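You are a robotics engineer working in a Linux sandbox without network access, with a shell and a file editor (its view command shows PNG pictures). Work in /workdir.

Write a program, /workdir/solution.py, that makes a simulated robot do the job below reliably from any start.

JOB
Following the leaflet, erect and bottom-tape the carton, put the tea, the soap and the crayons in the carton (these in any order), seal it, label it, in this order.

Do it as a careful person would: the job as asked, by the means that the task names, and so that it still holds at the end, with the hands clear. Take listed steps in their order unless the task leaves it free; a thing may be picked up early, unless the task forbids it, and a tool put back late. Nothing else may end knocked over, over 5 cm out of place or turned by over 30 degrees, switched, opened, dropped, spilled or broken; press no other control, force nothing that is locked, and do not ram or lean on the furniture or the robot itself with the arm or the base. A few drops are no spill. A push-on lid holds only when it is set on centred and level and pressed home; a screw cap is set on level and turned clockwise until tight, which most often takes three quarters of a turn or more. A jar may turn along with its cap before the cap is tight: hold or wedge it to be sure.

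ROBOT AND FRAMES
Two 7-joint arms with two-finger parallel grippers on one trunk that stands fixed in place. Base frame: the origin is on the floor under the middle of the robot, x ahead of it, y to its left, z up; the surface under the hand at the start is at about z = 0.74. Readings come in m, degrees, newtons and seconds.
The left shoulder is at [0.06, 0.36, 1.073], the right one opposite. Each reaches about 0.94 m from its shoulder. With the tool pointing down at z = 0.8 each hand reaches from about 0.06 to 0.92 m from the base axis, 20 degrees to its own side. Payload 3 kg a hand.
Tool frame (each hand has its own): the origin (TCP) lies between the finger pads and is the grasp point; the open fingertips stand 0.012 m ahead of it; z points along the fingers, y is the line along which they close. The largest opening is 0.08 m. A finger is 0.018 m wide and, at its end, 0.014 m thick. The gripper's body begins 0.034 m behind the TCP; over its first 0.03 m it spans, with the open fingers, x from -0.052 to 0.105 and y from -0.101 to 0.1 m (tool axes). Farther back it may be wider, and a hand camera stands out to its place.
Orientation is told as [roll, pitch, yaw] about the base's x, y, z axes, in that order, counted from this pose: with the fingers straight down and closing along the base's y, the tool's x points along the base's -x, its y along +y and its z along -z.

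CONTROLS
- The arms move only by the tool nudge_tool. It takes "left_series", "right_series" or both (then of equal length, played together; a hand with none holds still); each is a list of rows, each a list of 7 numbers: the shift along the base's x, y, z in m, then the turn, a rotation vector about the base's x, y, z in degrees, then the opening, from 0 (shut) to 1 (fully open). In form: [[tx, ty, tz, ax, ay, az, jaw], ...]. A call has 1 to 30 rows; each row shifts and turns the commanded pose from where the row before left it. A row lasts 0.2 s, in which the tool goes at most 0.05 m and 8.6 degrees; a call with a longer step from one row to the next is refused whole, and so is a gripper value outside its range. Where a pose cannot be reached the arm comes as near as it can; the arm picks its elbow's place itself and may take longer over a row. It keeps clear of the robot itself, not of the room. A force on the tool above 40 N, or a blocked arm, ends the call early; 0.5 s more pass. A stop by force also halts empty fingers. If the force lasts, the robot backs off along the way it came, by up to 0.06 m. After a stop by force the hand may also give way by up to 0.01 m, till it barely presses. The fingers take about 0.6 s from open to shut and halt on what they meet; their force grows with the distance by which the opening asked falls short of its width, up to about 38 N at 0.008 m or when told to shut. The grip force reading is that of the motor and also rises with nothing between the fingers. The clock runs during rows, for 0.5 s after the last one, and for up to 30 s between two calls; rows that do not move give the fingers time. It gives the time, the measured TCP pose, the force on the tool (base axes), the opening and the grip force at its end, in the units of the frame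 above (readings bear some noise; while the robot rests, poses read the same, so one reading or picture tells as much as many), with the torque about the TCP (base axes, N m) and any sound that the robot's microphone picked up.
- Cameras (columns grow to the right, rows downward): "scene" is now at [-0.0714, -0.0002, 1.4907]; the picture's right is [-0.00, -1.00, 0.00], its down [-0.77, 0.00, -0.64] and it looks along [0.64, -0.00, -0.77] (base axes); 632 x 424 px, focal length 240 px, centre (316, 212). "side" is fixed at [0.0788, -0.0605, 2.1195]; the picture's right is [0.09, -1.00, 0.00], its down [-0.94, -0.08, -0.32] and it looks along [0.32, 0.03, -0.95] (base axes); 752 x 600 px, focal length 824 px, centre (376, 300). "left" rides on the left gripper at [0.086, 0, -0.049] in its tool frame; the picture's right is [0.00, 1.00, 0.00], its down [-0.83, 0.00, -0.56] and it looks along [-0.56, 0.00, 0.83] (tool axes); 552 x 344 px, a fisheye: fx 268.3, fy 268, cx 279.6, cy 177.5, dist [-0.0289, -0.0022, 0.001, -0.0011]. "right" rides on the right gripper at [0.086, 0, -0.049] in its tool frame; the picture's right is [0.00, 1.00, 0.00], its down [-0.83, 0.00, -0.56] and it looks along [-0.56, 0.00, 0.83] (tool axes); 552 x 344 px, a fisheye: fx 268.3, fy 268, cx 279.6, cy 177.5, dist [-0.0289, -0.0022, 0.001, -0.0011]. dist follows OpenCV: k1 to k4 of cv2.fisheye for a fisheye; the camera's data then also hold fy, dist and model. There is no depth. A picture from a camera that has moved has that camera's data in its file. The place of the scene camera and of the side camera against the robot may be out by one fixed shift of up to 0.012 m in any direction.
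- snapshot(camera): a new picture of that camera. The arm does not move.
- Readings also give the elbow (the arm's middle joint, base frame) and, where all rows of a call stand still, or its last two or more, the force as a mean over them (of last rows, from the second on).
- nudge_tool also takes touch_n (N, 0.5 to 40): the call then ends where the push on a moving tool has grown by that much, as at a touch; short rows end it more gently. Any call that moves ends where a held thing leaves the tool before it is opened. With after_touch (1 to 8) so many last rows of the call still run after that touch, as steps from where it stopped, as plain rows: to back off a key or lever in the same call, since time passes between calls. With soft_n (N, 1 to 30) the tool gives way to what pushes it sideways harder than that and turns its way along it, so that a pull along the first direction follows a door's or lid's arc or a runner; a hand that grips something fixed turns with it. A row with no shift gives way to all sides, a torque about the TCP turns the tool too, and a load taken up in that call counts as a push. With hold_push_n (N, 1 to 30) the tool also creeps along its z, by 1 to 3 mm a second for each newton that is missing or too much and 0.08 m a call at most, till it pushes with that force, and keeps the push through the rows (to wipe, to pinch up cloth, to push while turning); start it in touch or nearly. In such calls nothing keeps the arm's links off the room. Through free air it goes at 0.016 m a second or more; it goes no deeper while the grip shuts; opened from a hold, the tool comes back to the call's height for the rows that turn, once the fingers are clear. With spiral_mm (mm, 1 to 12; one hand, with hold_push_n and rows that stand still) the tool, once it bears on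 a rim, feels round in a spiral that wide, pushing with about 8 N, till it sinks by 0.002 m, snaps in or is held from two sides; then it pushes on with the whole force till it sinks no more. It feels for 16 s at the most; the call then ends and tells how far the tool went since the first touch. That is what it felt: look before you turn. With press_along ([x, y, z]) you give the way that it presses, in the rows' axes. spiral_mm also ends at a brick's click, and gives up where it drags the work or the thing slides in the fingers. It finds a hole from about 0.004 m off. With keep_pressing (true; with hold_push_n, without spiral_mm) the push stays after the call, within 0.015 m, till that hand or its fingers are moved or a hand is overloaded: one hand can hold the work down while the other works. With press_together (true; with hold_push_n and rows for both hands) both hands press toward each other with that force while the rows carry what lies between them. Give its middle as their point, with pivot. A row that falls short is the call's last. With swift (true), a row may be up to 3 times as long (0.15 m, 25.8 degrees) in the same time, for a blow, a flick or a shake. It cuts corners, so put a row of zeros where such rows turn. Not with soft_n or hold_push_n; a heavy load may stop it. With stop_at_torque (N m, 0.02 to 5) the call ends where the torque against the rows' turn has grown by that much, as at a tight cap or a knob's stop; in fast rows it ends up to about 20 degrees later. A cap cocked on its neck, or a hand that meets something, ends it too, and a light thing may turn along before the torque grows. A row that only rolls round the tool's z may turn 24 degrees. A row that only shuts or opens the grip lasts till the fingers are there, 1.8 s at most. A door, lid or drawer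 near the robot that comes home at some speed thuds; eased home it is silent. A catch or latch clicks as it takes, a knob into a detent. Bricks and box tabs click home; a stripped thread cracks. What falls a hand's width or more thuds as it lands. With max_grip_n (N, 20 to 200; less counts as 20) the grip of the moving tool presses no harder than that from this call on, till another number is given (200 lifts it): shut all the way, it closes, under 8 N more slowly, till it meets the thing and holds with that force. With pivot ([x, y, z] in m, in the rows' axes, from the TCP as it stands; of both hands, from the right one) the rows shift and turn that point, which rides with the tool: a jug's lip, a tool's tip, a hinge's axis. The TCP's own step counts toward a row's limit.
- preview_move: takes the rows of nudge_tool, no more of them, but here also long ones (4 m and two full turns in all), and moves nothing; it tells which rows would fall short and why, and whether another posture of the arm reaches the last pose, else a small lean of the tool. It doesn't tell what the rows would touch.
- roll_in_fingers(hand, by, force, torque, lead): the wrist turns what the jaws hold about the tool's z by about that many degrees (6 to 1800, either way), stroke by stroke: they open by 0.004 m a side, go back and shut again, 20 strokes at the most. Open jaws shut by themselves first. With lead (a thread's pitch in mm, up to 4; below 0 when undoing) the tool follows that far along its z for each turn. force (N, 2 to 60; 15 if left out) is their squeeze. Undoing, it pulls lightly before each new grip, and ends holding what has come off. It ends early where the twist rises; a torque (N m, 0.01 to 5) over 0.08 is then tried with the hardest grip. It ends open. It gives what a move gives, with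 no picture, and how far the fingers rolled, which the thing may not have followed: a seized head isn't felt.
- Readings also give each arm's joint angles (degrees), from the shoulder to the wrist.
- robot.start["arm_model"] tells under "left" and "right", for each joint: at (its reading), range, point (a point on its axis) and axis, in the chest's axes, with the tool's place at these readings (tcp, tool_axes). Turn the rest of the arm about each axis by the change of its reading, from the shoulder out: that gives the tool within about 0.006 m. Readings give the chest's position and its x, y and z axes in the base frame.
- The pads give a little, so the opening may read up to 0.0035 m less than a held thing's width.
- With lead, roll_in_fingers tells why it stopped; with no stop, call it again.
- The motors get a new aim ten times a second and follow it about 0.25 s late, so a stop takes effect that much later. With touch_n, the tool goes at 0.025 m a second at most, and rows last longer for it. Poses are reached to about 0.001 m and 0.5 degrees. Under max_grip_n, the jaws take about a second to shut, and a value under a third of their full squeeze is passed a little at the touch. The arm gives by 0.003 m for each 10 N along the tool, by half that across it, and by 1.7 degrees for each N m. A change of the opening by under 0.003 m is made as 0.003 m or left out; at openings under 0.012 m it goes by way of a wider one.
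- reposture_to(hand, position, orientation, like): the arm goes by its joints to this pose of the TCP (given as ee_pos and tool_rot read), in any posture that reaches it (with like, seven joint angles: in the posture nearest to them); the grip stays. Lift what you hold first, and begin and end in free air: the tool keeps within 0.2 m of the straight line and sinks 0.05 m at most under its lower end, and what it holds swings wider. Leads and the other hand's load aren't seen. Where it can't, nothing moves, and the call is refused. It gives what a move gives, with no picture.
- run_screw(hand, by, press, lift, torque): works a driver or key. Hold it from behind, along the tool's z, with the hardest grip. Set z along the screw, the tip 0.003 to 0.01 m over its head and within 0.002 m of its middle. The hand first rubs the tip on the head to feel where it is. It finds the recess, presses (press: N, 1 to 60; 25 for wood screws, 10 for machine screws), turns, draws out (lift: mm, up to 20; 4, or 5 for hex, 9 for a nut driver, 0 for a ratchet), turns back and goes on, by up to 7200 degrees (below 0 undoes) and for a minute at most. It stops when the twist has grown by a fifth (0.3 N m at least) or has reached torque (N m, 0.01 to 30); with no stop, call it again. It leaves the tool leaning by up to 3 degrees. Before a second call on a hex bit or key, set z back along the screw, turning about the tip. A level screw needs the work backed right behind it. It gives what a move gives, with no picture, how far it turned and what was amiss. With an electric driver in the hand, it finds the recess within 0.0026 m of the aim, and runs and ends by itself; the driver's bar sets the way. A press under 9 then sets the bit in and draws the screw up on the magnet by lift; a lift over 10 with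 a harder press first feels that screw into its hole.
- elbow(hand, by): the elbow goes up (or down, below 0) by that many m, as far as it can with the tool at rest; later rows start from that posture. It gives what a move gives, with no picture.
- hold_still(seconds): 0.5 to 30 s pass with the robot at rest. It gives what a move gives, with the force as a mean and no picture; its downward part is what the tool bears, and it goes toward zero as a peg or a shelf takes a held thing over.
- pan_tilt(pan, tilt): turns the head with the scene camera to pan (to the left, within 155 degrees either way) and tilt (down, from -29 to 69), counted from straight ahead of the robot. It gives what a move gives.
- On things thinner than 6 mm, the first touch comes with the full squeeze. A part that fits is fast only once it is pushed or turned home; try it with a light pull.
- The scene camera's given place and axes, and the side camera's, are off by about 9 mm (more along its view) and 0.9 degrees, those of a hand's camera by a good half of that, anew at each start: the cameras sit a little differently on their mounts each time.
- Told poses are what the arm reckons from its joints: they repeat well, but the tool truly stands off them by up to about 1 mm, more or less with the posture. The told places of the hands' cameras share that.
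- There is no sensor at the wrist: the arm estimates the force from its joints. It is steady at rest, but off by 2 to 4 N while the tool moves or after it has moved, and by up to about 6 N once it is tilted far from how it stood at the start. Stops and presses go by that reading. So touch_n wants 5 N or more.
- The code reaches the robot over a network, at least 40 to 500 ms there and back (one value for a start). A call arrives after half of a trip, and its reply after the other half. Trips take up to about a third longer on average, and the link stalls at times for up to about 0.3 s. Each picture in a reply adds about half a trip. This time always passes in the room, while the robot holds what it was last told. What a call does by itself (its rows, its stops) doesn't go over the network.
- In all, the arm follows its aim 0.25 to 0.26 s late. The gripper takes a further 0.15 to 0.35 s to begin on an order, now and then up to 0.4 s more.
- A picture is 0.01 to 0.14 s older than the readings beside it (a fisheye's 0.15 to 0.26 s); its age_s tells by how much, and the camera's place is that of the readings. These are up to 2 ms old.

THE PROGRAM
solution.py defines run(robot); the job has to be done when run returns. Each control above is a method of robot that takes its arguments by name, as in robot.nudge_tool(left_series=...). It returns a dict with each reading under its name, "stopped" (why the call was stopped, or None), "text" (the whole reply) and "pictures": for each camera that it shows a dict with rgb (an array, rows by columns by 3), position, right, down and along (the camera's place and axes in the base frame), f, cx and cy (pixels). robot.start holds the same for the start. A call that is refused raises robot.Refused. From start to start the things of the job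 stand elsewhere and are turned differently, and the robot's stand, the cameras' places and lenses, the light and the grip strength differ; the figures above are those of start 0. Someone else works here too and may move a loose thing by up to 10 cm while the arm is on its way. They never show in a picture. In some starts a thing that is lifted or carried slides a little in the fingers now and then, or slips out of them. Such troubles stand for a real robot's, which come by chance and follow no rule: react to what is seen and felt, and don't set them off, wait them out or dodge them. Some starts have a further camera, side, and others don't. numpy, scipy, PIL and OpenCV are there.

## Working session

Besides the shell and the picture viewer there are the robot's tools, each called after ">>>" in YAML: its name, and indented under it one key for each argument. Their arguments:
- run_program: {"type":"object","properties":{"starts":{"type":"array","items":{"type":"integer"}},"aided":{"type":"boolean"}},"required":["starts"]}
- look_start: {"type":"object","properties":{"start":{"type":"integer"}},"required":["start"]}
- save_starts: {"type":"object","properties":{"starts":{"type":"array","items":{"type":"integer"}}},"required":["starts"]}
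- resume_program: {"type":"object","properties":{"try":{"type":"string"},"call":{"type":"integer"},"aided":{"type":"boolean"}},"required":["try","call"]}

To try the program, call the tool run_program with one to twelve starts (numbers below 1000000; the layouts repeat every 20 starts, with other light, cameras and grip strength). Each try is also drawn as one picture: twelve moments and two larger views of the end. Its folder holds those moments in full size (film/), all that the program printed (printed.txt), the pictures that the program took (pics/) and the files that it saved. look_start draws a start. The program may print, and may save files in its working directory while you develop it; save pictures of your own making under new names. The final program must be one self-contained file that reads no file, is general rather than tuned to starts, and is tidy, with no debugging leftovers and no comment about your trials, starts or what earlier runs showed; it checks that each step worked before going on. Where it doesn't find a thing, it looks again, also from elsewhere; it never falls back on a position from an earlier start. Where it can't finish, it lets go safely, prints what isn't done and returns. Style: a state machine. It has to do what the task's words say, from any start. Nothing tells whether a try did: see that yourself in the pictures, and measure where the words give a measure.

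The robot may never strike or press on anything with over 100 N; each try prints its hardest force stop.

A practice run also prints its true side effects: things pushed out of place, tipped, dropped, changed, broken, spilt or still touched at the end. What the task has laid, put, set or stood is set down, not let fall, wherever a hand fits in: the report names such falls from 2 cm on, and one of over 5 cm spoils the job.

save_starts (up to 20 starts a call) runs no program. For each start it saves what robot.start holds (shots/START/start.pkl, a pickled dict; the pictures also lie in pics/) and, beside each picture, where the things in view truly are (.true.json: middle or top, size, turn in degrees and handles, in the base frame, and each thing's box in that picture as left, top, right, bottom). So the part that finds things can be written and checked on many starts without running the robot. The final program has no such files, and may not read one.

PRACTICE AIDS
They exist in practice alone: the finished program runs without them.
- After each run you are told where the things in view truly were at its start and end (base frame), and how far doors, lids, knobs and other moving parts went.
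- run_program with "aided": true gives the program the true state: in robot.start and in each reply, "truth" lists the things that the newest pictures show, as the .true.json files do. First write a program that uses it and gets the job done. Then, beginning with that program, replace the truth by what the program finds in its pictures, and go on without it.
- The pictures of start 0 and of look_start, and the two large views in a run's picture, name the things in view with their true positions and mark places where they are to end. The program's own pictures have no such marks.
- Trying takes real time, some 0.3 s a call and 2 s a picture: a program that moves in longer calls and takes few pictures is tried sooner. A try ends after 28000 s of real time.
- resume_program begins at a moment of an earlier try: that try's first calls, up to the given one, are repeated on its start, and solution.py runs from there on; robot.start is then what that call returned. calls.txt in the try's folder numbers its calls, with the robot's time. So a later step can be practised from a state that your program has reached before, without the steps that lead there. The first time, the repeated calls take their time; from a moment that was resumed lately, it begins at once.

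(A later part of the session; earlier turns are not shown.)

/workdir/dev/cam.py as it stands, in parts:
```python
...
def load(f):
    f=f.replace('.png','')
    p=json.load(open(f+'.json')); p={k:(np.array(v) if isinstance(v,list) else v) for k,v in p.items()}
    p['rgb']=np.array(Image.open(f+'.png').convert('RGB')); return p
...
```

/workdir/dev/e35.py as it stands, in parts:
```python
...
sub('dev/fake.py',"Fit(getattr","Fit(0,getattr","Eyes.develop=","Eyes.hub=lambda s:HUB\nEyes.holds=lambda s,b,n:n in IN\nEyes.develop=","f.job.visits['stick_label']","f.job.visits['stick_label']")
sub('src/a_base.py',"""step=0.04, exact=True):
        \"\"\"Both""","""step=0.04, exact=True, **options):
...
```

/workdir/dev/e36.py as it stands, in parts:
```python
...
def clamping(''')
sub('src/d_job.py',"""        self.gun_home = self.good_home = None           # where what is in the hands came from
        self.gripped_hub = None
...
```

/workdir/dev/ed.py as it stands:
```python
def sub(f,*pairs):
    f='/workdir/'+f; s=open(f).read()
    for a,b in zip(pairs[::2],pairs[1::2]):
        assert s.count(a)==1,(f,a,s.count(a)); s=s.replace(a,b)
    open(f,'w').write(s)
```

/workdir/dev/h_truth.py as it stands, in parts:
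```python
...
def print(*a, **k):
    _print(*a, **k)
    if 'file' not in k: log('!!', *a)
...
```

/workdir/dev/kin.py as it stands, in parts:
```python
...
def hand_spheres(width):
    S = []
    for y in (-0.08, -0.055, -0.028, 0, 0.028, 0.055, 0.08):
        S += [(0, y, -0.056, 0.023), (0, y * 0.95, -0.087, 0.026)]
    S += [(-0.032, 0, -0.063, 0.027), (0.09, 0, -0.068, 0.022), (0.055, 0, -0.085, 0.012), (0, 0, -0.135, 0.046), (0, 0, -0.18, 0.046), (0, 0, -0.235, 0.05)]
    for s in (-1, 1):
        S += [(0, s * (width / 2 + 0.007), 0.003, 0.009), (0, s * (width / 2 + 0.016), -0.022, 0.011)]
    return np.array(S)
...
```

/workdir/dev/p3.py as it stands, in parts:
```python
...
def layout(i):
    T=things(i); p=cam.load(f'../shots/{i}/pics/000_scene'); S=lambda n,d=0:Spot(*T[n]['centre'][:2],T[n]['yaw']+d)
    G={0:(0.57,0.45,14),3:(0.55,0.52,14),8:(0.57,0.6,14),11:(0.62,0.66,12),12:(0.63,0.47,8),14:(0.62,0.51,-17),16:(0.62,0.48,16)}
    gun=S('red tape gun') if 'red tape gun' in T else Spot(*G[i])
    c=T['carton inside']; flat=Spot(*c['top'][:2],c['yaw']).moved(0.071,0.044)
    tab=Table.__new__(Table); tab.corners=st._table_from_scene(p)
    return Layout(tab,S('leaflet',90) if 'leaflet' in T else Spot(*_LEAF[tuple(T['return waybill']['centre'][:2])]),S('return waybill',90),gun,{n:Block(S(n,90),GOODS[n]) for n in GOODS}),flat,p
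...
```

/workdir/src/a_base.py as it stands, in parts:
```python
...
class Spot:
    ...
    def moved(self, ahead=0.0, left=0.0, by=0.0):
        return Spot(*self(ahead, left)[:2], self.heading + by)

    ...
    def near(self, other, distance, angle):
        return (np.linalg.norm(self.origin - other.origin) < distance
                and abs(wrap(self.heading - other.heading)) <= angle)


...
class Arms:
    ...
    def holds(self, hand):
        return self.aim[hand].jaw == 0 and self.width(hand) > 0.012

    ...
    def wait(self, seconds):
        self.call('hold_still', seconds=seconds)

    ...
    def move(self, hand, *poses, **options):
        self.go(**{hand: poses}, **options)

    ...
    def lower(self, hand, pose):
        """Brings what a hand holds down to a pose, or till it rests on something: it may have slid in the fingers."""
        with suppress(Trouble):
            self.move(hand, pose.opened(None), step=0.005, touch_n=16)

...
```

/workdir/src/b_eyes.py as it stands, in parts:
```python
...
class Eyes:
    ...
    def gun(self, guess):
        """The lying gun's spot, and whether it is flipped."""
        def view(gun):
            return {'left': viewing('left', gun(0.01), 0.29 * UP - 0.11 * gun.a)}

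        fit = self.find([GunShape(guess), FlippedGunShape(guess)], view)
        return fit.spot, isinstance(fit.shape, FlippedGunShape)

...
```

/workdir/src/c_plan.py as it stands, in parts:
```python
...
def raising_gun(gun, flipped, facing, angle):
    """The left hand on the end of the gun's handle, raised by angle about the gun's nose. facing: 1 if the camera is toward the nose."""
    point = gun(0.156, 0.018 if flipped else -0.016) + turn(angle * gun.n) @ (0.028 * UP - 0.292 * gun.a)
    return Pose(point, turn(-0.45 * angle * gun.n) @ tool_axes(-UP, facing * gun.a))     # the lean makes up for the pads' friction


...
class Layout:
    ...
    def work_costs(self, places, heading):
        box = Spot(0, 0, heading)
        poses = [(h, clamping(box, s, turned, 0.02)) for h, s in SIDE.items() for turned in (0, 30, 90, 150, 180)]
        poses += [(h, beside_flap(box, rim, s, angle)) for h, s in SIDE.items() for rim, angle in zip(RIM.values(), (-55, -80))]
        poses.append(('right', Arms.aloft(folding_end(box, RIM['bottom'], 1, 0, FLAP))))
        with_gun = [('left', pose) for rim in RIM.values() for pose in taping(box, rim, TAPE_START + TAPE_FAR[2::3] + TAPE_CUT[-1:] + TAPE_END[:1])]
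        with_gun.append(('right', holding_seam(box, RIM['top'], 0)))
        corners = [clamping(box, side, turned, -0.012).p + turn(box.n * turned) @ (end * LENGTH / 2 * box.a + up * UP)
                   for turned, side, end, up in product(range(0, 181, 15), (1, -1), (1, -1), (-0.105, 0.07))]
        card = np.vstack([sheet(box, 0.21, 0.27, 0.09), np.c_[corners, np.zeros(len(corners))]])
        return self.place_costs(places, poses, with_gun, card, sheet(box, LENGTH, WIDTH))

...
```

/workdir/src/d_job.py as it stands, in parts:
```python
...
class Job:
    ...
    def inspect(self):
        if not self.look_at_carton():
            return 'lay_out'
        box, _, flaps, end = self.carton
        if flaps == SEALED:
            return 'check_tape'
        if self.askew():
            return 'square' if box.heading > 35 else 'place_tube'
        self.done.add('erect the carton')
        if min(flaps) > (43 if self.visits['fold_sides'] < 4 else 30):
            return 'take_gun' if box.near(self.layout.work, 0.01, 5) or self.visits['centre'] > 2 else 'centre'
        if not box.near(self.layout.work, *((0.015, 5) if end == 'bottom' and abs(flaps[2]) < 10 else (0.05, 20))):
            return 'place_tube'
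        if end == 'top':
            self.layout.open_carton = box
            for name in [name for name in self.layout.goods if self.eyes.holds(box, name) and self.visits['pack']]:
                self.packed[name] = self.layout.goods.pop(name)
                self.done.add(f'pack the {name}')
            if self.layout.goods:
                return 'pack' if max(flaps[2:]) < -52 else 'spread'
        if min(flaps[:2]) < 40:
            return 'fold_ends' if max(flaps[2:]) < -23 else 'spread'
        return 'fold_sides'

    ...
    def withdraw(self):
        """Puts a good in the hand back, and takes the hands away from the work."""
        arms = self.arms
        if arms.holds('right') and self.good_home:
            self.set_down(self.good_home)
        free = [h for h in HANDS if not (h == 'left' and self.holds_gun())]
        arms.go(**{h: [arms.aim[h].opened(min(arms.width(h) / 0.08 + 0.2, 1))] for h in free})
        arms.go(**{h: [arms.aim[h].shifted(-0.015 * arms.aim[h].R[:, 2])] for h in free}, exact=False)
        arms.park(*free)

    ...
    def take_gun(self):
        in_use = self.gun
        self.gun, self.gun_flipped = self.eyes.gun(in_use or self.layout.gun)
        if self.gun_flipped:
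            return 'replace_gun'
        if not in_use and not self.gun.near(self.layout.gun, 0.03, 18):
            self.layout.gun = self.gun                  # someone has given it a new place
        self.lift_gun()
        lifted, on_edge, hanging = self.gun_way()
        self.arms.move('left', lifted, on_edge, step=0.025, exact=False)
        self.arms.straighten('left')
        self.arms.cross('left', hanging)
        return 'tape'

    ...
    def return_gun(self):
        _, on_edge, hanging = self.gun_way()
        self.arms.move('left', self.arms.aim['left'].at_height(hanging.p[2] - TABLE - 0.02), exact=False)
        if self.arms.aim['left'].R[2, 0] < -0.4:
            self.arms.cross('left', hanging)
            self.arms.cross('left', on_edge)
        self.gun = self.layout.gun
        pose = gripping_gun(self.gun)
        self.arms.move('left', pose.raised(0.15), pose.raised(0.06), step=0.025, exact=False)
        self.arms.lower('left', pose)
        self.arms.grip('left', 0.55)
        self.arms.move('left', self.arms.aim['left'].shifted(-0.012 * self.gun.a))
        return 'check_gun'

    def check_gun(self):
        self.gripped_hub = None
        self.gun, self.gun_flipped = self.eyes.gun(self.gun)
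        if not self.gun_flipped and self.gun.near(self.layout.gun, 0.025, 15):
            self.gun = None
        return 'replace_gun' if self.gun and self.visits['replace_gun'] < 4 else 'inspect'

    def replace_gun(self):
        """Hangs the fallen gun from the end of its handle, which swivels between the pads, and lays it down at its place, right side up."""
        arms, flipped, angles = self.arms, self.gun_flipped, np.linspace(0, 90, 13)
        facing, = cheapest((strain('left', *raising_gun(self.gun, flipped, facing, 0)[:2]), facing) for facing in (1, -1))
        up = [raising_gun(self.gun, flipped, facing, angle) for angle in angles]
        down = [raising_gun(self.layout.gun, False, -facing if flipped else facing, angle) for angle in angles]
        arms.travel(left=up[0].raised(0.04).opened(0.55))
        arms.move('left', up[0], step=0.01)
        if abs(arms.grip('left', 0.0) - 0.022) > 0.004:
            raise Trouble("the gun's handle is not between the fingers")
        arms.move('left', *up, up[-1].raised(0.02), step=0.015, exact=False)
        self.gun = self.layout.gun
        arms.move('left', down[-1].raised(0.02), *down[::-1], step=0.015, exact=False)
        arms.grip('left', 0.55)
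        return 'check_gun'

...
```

View /tmp/a.png

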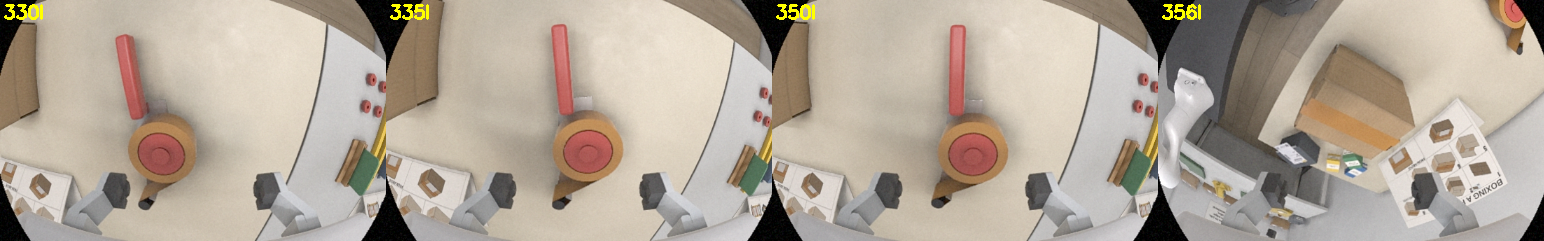

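```bash
cd /workdir; f(){ bash L $1 $2 $3 | grep -v "snapshots\|roller\|hold_" | sed 's/heard: //; s/ (0.*//; s/ t[0-9]* / /' | cut -c1-170; }; for s in 66 87 89 90 93; do grep -A9 "== inspect" runs/084_start$s/log.txt | grep "see carton" | awk '$7==88&&$9<70{printf "%s/%s ", $9, $10}'; echo; done; f 084_start66 350 380 | grep -v "withdraw\|take_good"; Q=1 f 084_start66 559 584 | grep -v withdraw; f 084_start79 446 470
```

```text
52/54 52/53 43/43 43/44 43/44 43/44 44/44 
52/50 52/50 44/42 44/43 44/43 44/43 
54/53 54/52 44/42 44/43 44/43 44/43 
54/51 52/53 52/52 50/50 50/50 50/50 50/50 50/50 50/51 43/44 43/45 43/45 43/46 
52/54 53/53 44/42 44/43 44/43 44/43 
/workdir/runs/084_start66
   see carton  440 135 -20 92 -1.0 0.5 -69 -66  err -0.2 2.1 0.3 -0.2 -0.2 0.4 -0.9 0.2
== pack @354
   see good soap 300 -222 88
359 drag+2 R F2,-1,0 w79.9 
360 drag+2 repos L F1,0,0 w79.9 R F2,0,0 w79.9 
361 drag+2 R F1,0,0 w0.0 
362 drag+3 R F1,1,0 w0.0 
363 drag+3 R F1,1,1 w5.2 stopped in row 3 (right hand): the force on the tool passed its limit at 40 N (the readings are from after the stop); the commanded pose is now t
!! pack: stopped in row 3 (right hand): the force on the tool passed its limit at 40 N (the readings are from after the stop); the commanded pose is now the measured one
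== recover @363
== inspect @369
   see carton  440 135 -20 92 -1.0 0.5 -70 -67  err 0.3 2.1 0.3 0.0 -0.2 0.4 -1.4 -0.3
== pack @375
   see good soap 300 -222 89
380 drag+2 R F1,2,-1 w79.9 
/workdir/runs/084_start66
559 lift_gun+12 L F-2,-2,-4 w22.0 q-103,45,63,144,-9,43,-208 
560 take_gun+9 L F-3,-1,-1 w0.0 q-82,64,86,103,17,87,-161 stopped in row 18 (left hand): the held thing left the tool; the commanded pose is now the measured one
!! take_gun: stopped in row 18 (left hand): the held thing left the tool; the commanded pose is now the measured one
== recover @560
== check_gun @565
   see gun  635 435 -24 True err 1.2 -1.5 0.1
== replace_gun @574
575 replace_gun+6 L F-1,1,2 w79.9 q-9,10,0,102,-1,81,-20 
576 replace_gun+6 repos L F0,-2,1 w79.9 q-17,-11,0,131,0,59,-41 R F1,0,1 w79.4 q1,-20,0,123,11,91,-1 
577 replace_gun+6 L F0,-2,2 w43.9 q-17,18,0,140,0,21,-41 
578 replace_gun+7 L F0,-1,0 w43.9 q-17,25,0,138,0,15,-41 
579 replace_gun+8 L F0,-2,1 w22.0 q-17,25,0,138,0,15,-41 
580 replace_gun+10 L F-2,-3,-3 w22.0 q-21,14,17,116,29,23,-54 
581 replace_gun+10 L F-2,-3,-5 w22.0 q-18,24,18,101,29,20,-52 
582 replace_gun+12 L F0,-1,0 w22.0 q-126,27,111,148,-60,16,-146 
583 replace_gun+12 L F2,-3,0 w22.0 q-155,37,123,173,-58,27,-157 left hand out of reach, approached as far as the arm can: row 18 (row 18: the arm would meet the robot's b
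!! replace_gun: the left hand cannot reach its pose
== recover @583
/workdir/runs/084_start79
446 pack+9 L F2,-2,0 w79.6 
447 take_good+2 R F2,-2,0 w80.0 
448 take_good+2 repos L F1,-1,-1 w79.6 R F0,-1,-1 w80.0 
449 take_good+2 R F1,0,3 w64.0 
   see inplace crayons True  
452 take_good+5 R F2,-1,3 w64.0 
453 take_good+6 R F0,-1,3 w46.4 
454 pack+13 R F0,1,-1 w21.8 stopped in row 5 (right hand): the held thing left the tool; the commanded pose is now the measured one
!! pack: stopped in row 5 (right hand): the held thing left the tool; the commanded pose is now the measured one
== recover @454
455 set_down+1 R F0,0,1 w0.0 
456 set_down+1 R F0,-1,-1 w0.0 
457 set_down+2 R F0,1,1 w0.0 stopped in row 4 (right hand): the force on the tool passed its limit at 40 N (the readings are from after the stop); the commanded pose is n
458 set_down+3 R F3,-2,1 w50.3 stopped in row 1 (right hand): the force on the tool passed its limit at 40 N (the readings are from after the stop); the commanded pose is
!! recover: stopped in row 1 (right hand): the force on the tool passed its limit at 40 N (the readings are from after the stop); the commanded pose is now the measured o
== recover @458
459 withdraw+6 L F1,-2,-1 w79.6 R F2,-2,1 w66.7 
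460 withdraw+7 L F1,-2,-1 w79.6 R F2,-2,1 w66.7 
461 withdraw+8 R F3,-1,2 w66.7 
462 withdraw+8 repos L F2,0,0 w79.6 R F1,-1,-1 w66.7 
463 withdraw+8 L F1,0,0 w79.6 R F1,-1,-2 w79.6 
== inspect @463
   see carton  431 32 -20 92 -1.5 0.5 -69 -64  err 0.0 1.0 -0.4 0.1 -0.4 0.2 -2.6 0.5
== pack @469
```

```bash
cd /workdir; Q=1 bash L 084_start66 582 645 | grep "see gun\|replace_gun+" | cut -c1-100; grep "out of reach" runs/084_start66/log.txt | sed 's/.*can: //'; sed -n 1,60p dev/kin.py | head -5 >/dev/null; python3 - <<'E'
import glob,json
for i in range(20):
    for f in glob.glob(f'/workdir/shots/{i}/pics/*.true.json'):
        t=json.load(open(f)); t=t['things'] if isinstance(t,dict) else t
        g=[x for x in t if x['name']=='red tape gun']
        if g: print(i,[round(v,2) for v in g[0]['centre'][:2]],round(g[0]['yaw']),end=' | '); break
E
```

```text
582 replace_gun+12 t1249 L F0,-1,0 w22.0 q-126,27,111,148,-60,16,-146 
583 replace_gun+12 t1253 L F2,-3,0 w22.0 q-155,37,123,173,-58,27,-157 left hand out of reach, approa
   see gun  474 420 -0.8 False err -1.9 -1.5 0.2 (0.84, 0.63, 8213, True) (0.18, 0.23, 389, False)
593 replace_gun+6 t1272 L F1,-1,1 w79.9 q-11,-15,0,133,-1,80,-8 
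594 replace_gun+6 repos t1277 L F1,-1,3 w79.9 q-6,-51,-2,161,-2,69,-188 R F2,0,-1 w79.4 q1,-20,0,123
595 replace_gun+6 t1280 L F1,-1,0 w43.9 q40,-22,-66,173,-52,25,-155 left hand out of reach, approach
   see gun  474 420 -0.6 False err -2.4 -0.9 0.4 (0.88, 0.73, 9107, True) (0.88, 0.83, 6177, True)
605 replace_gun+6 t1297 L F0,-3,0 w79.9 q-8,-16,0,134,0,77,-6 
606 replace_gun+6 repos t1302 L F0,-2,1 w79.9 q-6,-51,-2,162,-2,69,-187 R F2,0,1 w79.4 q1,-20,0,123,
607 replace_gun+6 t1305 L F1,-2,1 w43.9 q45,-11,-69,173,-47,15,-158 left hand out of reach, approach
   see gun  474 420 -0.6 False err -2.1 -0.7 0.4 (0.88, 0.73, 9147, True) (0.88, 0.8, 6041, True)
617 replace_gun+6 t1322 L F1,-1,0 w79.9 q-8,-16,0,134,0,77,-6 
618 replace_gun+6 repos t1328 L F1,1,2 w79.9 q-6,-51,-2,161,-2,69,-187 R F0,1,0 w79.4 q1,-20,0,123,1
619 replace_gun+6 t1330 L F1,0,2 w43.9 q47,-10,-70,173,-44,13,-160 left hand out of reach, approache
   see gun  474 420 -0.4 False err -1.9 -0.6 0.6 (0.88, 0.72, 9095, True) (0.88, 0.77, 5748, True)
   see gun  474 420 -0.8 False err -2.4 -1.0 0.2 (0.89, 0.72, 9130, True) (0.91, 0.83, 6225, True)
row 1 
row 18 (row 18: the arm would meet the robot's body; short by 0.01 m and 1.0 degrees) 
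row 1 (row 1: the arm would meet the robot's body; short by 0.006 m and 0.0 degrees) 
row 7 (row 7: the arm would meet the robot's body; short by 0.037 m and 0.0 degrees) 
row 7 (row 7: the arm would meet the robot's body; short by 0.017 m and 0.0 degrees) 
row 7 (row 7: the arm would meet the robot's body; short by 0.014 m and 0.0 degrees) 
row 1 
1 [0.48, 0.41] 4 | 2 [0.6, 0.53] 2 | 4 [0.65, 0.63] 2 | 5 [0.58, 0.45] 10 | 6 [0.46, 0.44] -1 | 7 [0.57, 0.36] 6 | 9 [0.57, 0.5] 23 | 10 [0.63, 0.45] 10 | 13 [0.6, 0.59] 12 | 15 [0.5, 0.48] 12 | 17 [0.45, 0.51] 3 | 18 [0.54, 0.45] 16 | 19 [0.47, 0.6] -4 | 
```

```bash
cd /workdir; export OMP_NUM_THREADS=1; python3 - <<'E'
import sys; sys.path.insert(0,'dev')
from ed import sub
sub('src/d_job.py', "min(flaps) > (43 if", "min(flaps) > (40 if",
"self.gun.near(self.layout.gun, 0.03, 18)", "self.gun.near(self.layout.gun, 0.04, 24)",
"self.gun.near(self.layout.gun, 0.025, 15)", "self.gun.near(self.layout.gun, 0.035, 20)",
"""        down = [raising_gun(self.layout.gun, False,""", """        home = self.layout.gun.moved(np.interp(self.layout.gun.x, (0.47, 0.53), (0.025, 0)))        # clear of the robot's body
        down = [raising_gun(home, False,""",
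"""        self.gun = self.layout.gun
        arms.move('left', down[-1]""", """        self.gun = home
        arms.move('left', down[-1]""",
"""        arms = self.arms
        if arms.holds('right') and self.good_home:""", """        arms = self.arms
        arms.wait(1)                                    # fingers that have lost a thing take a moment to shut
        if arms.holds('right') and self.good_home:""")
sub('src/a_base.py', "step=0.005, touch_n=16", "step=0.003, touch_n=16")
E
./B; bash dev/F | cut -c1-300
```

```text
0 (0.490, -0.030) heading 0.0	    take_gun/lift_gun+12 l7; take_gun/lift_gun+12 l7; !!Not done: tape the bottom, tape the top/
1 (0.390, -0.060) heading 0.0	    take_gun/+11 wide82; return_gun/+5 wide82; take_gun/+11 wide82; return_gun/+5 wide82; inspect/pf+3 REFl(e0 g-9 s0); inspect/pf+3 REFl(e0 g3 s0); !!Not done: tape the bottom, tape the top/
2 (0.460, 0.220) heading -10.0	    inspect/pf+3 REFl(e0 g0 s0); inspect/pf+3 REFl(e0 g-13 s0); tape/+37 ob0s44:-5; tape/+37 ob0s44:-7; !!Not done: tape the bottom, tape the top/
3 (0.490, 0.120) heading -15.0	    inspect/pf+3 REFl(e0 g-7 s0); !!Not done: tape the bottom, tape the top/
4 (0.490, 0.190) heading -15.0	    make_room/set_down+2 ob1s44:2; make_room/set_down+3 ob1s44:2; return_gun/+8 l7; return_gun/+8 l7; inspect/pf+3 REFl(e0 g-5 s0); DRAGsoap/[0.   0.02 0.  ]; !!Not done: tape the bottom, tape the top/
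5 (0.520, 0.050) heading -5.0	    take_gun/lift_gun+12 l7; take_gun/lift_gun+12 l7; !!Not done: tape the bottom, tape the top/
6 (0.440, 0.130) heading -20.0	    inspect/pf+3 REFl(e0 g2 s0); take_gun/lift_gun+12 l7; take_gun/lift_gun+12 l7; inspect/pf+3 REFl(e0 g-21 s0); pack/drag+2 r4; DRAGsoap/[0.05 0.03 0.  ]; !!Not done: tape the bottom, tape the top/
7 (0.450, -0.060) heading 0.0	    inspect/pf+3 REFl(e0 g3 s0); !!Not done: tape the bottom, tape the top/
8 (0.460, 0.210) heading -15.0	    inspect/pf+3 REFl(e0 g-1 s0); take_gun/lift_gun+12 l7; take_gun/lift_gun+12 l7; inspect/pf+3 REFl(e0 g-15 s0); stick_label/+6 r7; !!Not done: tape the bottom, tape the top/
9 (0.440, -0.030) heading 5.0	    take_gun/lift_gun+12 l7; take_gun/+11 wide75; return_gun/+5 wide75; return_gun/+5 wide75; inspect/pf+3 REFl(e0 g-3 s0); !!Not done: tape the bottom, tape the top/
10 (0.530, 0.040) heading 0.0	    DRAGsoap/[-0.01 -0.02  0.  ]; pack/take_good+5 r7; pack/take_good+6 r7; !!Not done: tape the bottom, tape the top/
11 (0.460, 0.230) heading -10.0	    inspect/pf+3 REFl(e0 g-1 s0); take_gun/lift_gun+12 l7; take_gun/lift_gun+12 l7; inspect/pf+3 REFl(e0 g-12 s0); DRAGcrayons/[-0.05 -0.03  0.  ]; tape/+37 ob0s44:-11; tape/+37 ob0s44:-14; !!Not done: tape the bottom, tape the top/
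12 (0.530, 0.040) heading 0.0	    take_gun/lift_gun+12 l7; take_gun/lift_gun+12 l7; DRAGsoap/[-0.03  0.05  0.  ]; DRAGsoap/[0.   0.02 0.  ]; !!Not done: tape the bottom, tape the top/
13 (0.510, 0.120) heading -10.0	    inspect/pf+3 REFl(e0 g2 s0); !!Not done: tape the bottom, tape the top/
14 (0.450, -0.050) heading -10.0	    take_gun/lift_gun+12 l7; take_gun/+11 wide61; return_gun/+5 wide61; return_gun/+8 l7; check_gun/pf+3 l7; check_gun/pf+3 l7; inspect/pf+3 REFl(e0 g2 s0); !!Not done: tape the bottom, tape the top/
15 (0.450, -0.020) heading -15.0	    take_gun/lift_gun+12 l7; take_gun/lift_gun+12 l7; inspect/pf+3 REFl(e0 g-6 s0); pack/take_good+2 r4; pack/+13 r4; !!Not done: tape the bottom, tape the top/
16 (0.530, 0.040) heading 5.0	    take_gun/lift_gun+12 l7; take_gun/lift_gun+12 l7; !!Not done: tape the bottom, tape the top/
17 (0.350, -0.060) heading 0.0	    take_gun/lift_gun+12 l7; take_gun/+11 wide116; return_gun/+5 wide116; return_gun/+5 wide116; inspect/pf+3 REFl(e0 g1 s0); inspect/pf+3 REFl(e0 g-17 s0); pack/take_good+2 r4; pack/set_down+2 ob1s56:3; tape/+37 ob0s44:2; tape/+37 ob0s44:-0; !!Not done: tape the botto
18 (0.450, -0.030) heading 5.0	    take_gun/+11 wide64; return_gun/+5 wide64; take_gun/+11 wide64; return_gun/+5 wide64; inspect/pf+3 REFl(e0 g-2 s0); tape/+37 ob0s44:-1; tape/+37 ob0s44:-4; !!Not done: tape the bottom, tape the top/
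19 (0.430, 0.030) heading -20.0	    make_room/take_good+5 ob1s59:3; make_room/take_good+6 ob1s59:3; return_gun/+8 l7; return_gun/+8 l7; turn_over/+11 ob2s56:1; turn_over/+12 ob2s56:1; inspect/pf+3 REFl(e0 g-22 s0); !!Not done: tape the bottom, tape the top/
```

```bash
cd /workdir; export OMP_NUM_THREADS=1; sed -i 's/TAPE_FAR\[2::3\]/TAPE_FAR[2::4]/' src/c_plan.py; ./B; cd dev; (python3 fake.py 2 8 11 & python3 fake.py 17 18 1; wait) | cut -c1-250 | sed 's/take_gun[^;]*; //g; s/return_gun[^;]*; //g; s/inspect[^;]*; //g'; grep -n "def spheres" -A14 kin.py
```

```text
2 (0.460, 0.220) heading -10.0 stand [0.47 0.19] 383 4274 84 
    tape/+37 ob0s44:-5; tape/+37 ob0s44:-7; !!Not done: tape the bottom, tape the top/
8 (0.460, 0.210) heading -15.0 stand [0.46 0.23] 377 4205 82 
    stick_label/+6 r7; !!Not done: tape the bottom, tape the top/
11 (0.450, 0.220) heading -15.0 stand [0.47 0.2 ] 390 4335 85 
    DRAGcrayons/[-0.05 -0.03  0.  ]; tape/+37 ob0s44:-8; tape/+37 ob0s44:-11; stick_label/+6 r7; !!Not done: tape the
17 (0.350, -0.060) heading 0.0 stand [0.4  0.08] 394 4417 87 
    pack/take_good+2 r4; pack/set_down+2 ob1s56:3; tape/+37 ob0s44:2; tape/
18 (0.450, -0.030) heading 5.0 stand [0.47 0.03] 377 4241 82 
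    tape/+37 ob0s44:-1; tape/+37 ob0s44:-4; !!Not done: tape the bottom, tape the top/
1 (0.390, -0.060) heading 0.0 stand [0.43 0.05] 382 4310 84 
    !!Not done: tape the bottom, tape the top/
42:    def spheres(s, q, width=0.0):
43-        p, R, P, A = s.fk(np.array(q, float))
44-        H = hand_spheres(width); S = [np.c_[H[:, :3] @ R.T + p, H[:, 3]]]
45-        S.append([[*(p + R @ np.array([0, y, -0.135])), 0.022] for y in (-0.08, -0.055, 0.055, 0.08)])
46-        f = A[4] * np.sign(A[4] @ (P[4] - P[3])); a6 = A[5] * (1 if s.h == 'right' else -1); W = P[4]
47-        L = [(W, 0.052), (W + 0.045 * a6, 0.052), (W + 0.08 * a6, 0.05), (W + 0.08 * a6 - 0.06 * f, 0.04), (W + 0.07 * a6 - 0.12 * f, 0.04), (W + 0.035 * a6 - 0.18 * f, 0.05),
48-             (W - 0.23 * f, 0.06), (W - 0.3 * f, 0.06), (P[3] + 0.05 * A[3], 0.065), (P[3] - 0.05 * A[3], 0.065), ((W + p - R[:, 2] * 0.207) / 2, 0.05)]
49-        L += [(P[1] + (P[2] - P[1]) * k, 0.065) for k in (0.25, 0.5, 0.75)] + [(P[1] + A[1] * k, 0.07) for k in (-0.06, 0.06)]
50-        S.append([[*c, r] for c, r in L])
51-        return np.vstack(S)
52-def gap(S1, S2):
53-    D = np.linalg.norm(S1[:, None, :3] - S2[None, :, :3], axis=2) - S1[:, None, 3] - S2[None, :, 3]
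54-    return D.min()
55-if __name__ == '__main__':
56-    from cam import *
```

```bash
cd /workdir/dev; grep -n "def hand_spheres" -A12 kin.py; python3 -c "
import kin; H=kin.hand_spheres(0.02); print(len(H), H[40:48])"; cd ..; for r in 073_start62 073_start71 084_start98 073_start77; do echo $r; bash T ${r:0:3} | grep "^${r: -2}@" | sed 's/.*rrrr//' ; done
```

```text
6:def hand_spheres(width):
7-    S = []
8-    for y in (-0.08, -0.055, -0.028, 0, 0.028, 0.055, 0.08):
9-        S += [(0, y, -0.056, 0.023), (0, y * 0.95, -0.087, 0.026)]
10-    S += [(-0.032, 0, -0.063, 0.027), (0.09, 0, -0.068, 0.022), (0.055, 0, -0.085, 0.012), (0, 0, -0.135, 0.046), (0, 0, -0.18, 0.046), (0, 0, -0.235, 0.05)]
11-    for s in (-1, 1):
12-        S += [(0, s * (width / 2 + 0.007), 0.003, 0.009), (0, s * (width / 2 + 0.016), -0.022, 0.011)]
13-    return np.array(S)
14-class Kin:
15-    def __init__(s, start, h):
16-        m = start['arm_model'][h]; c = np.array(start['chest position'])
17-        s.q0 = np.array(m['at']); s.lim = np.array(m['range']); s.P = np.array(m['point']) + c
18-        s.A = np.array(m['axis']); s.A /= np.linalg.norm(s.A, axis=1, keepdims=True)
24 []
073_start62
 0,6r 3,-2rr 3,-2r 2,-2S 0,-2
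 1,6rr 3,-1r 3,-2 4,-3S 0,-3
 0,5rr 4,-1r 3,-2 2,-3S 1,-2
073_start71
 -2,6rr 5,-5rr 5,-4r 4,-6S 1,-6
 -1,6r 6,-4r 4,-3r 5,-6Sr 1,-6S
71@576 (0.2,-0.6) 2,-5 -8,-7rSr -2,-5 p-4 p3Sr p6 -1,4 -1,9r -2,4S 6,-5rrr 4,-4r 4,-7SrS 2,-5
084_start98
 -1,4rr[1] (3,2.7) 5,-5r 6,-4r[2] 4,-5[1] 0,-6[0]
 1,4r[-1] (2,3.1) 3,-4r 3,-5[0] 1,-5[1] 4,-5S[0] 0,-6[1]
073_start77
 -9,6rr -2,-1r -2,-2r -1,-3S -8,-1
 -10,9r -1,-2r 0,-4r -1,-4S -7,-3
 -10,6r 0,-1r 0,-2r -2,-2SrSrS -8,-4
```

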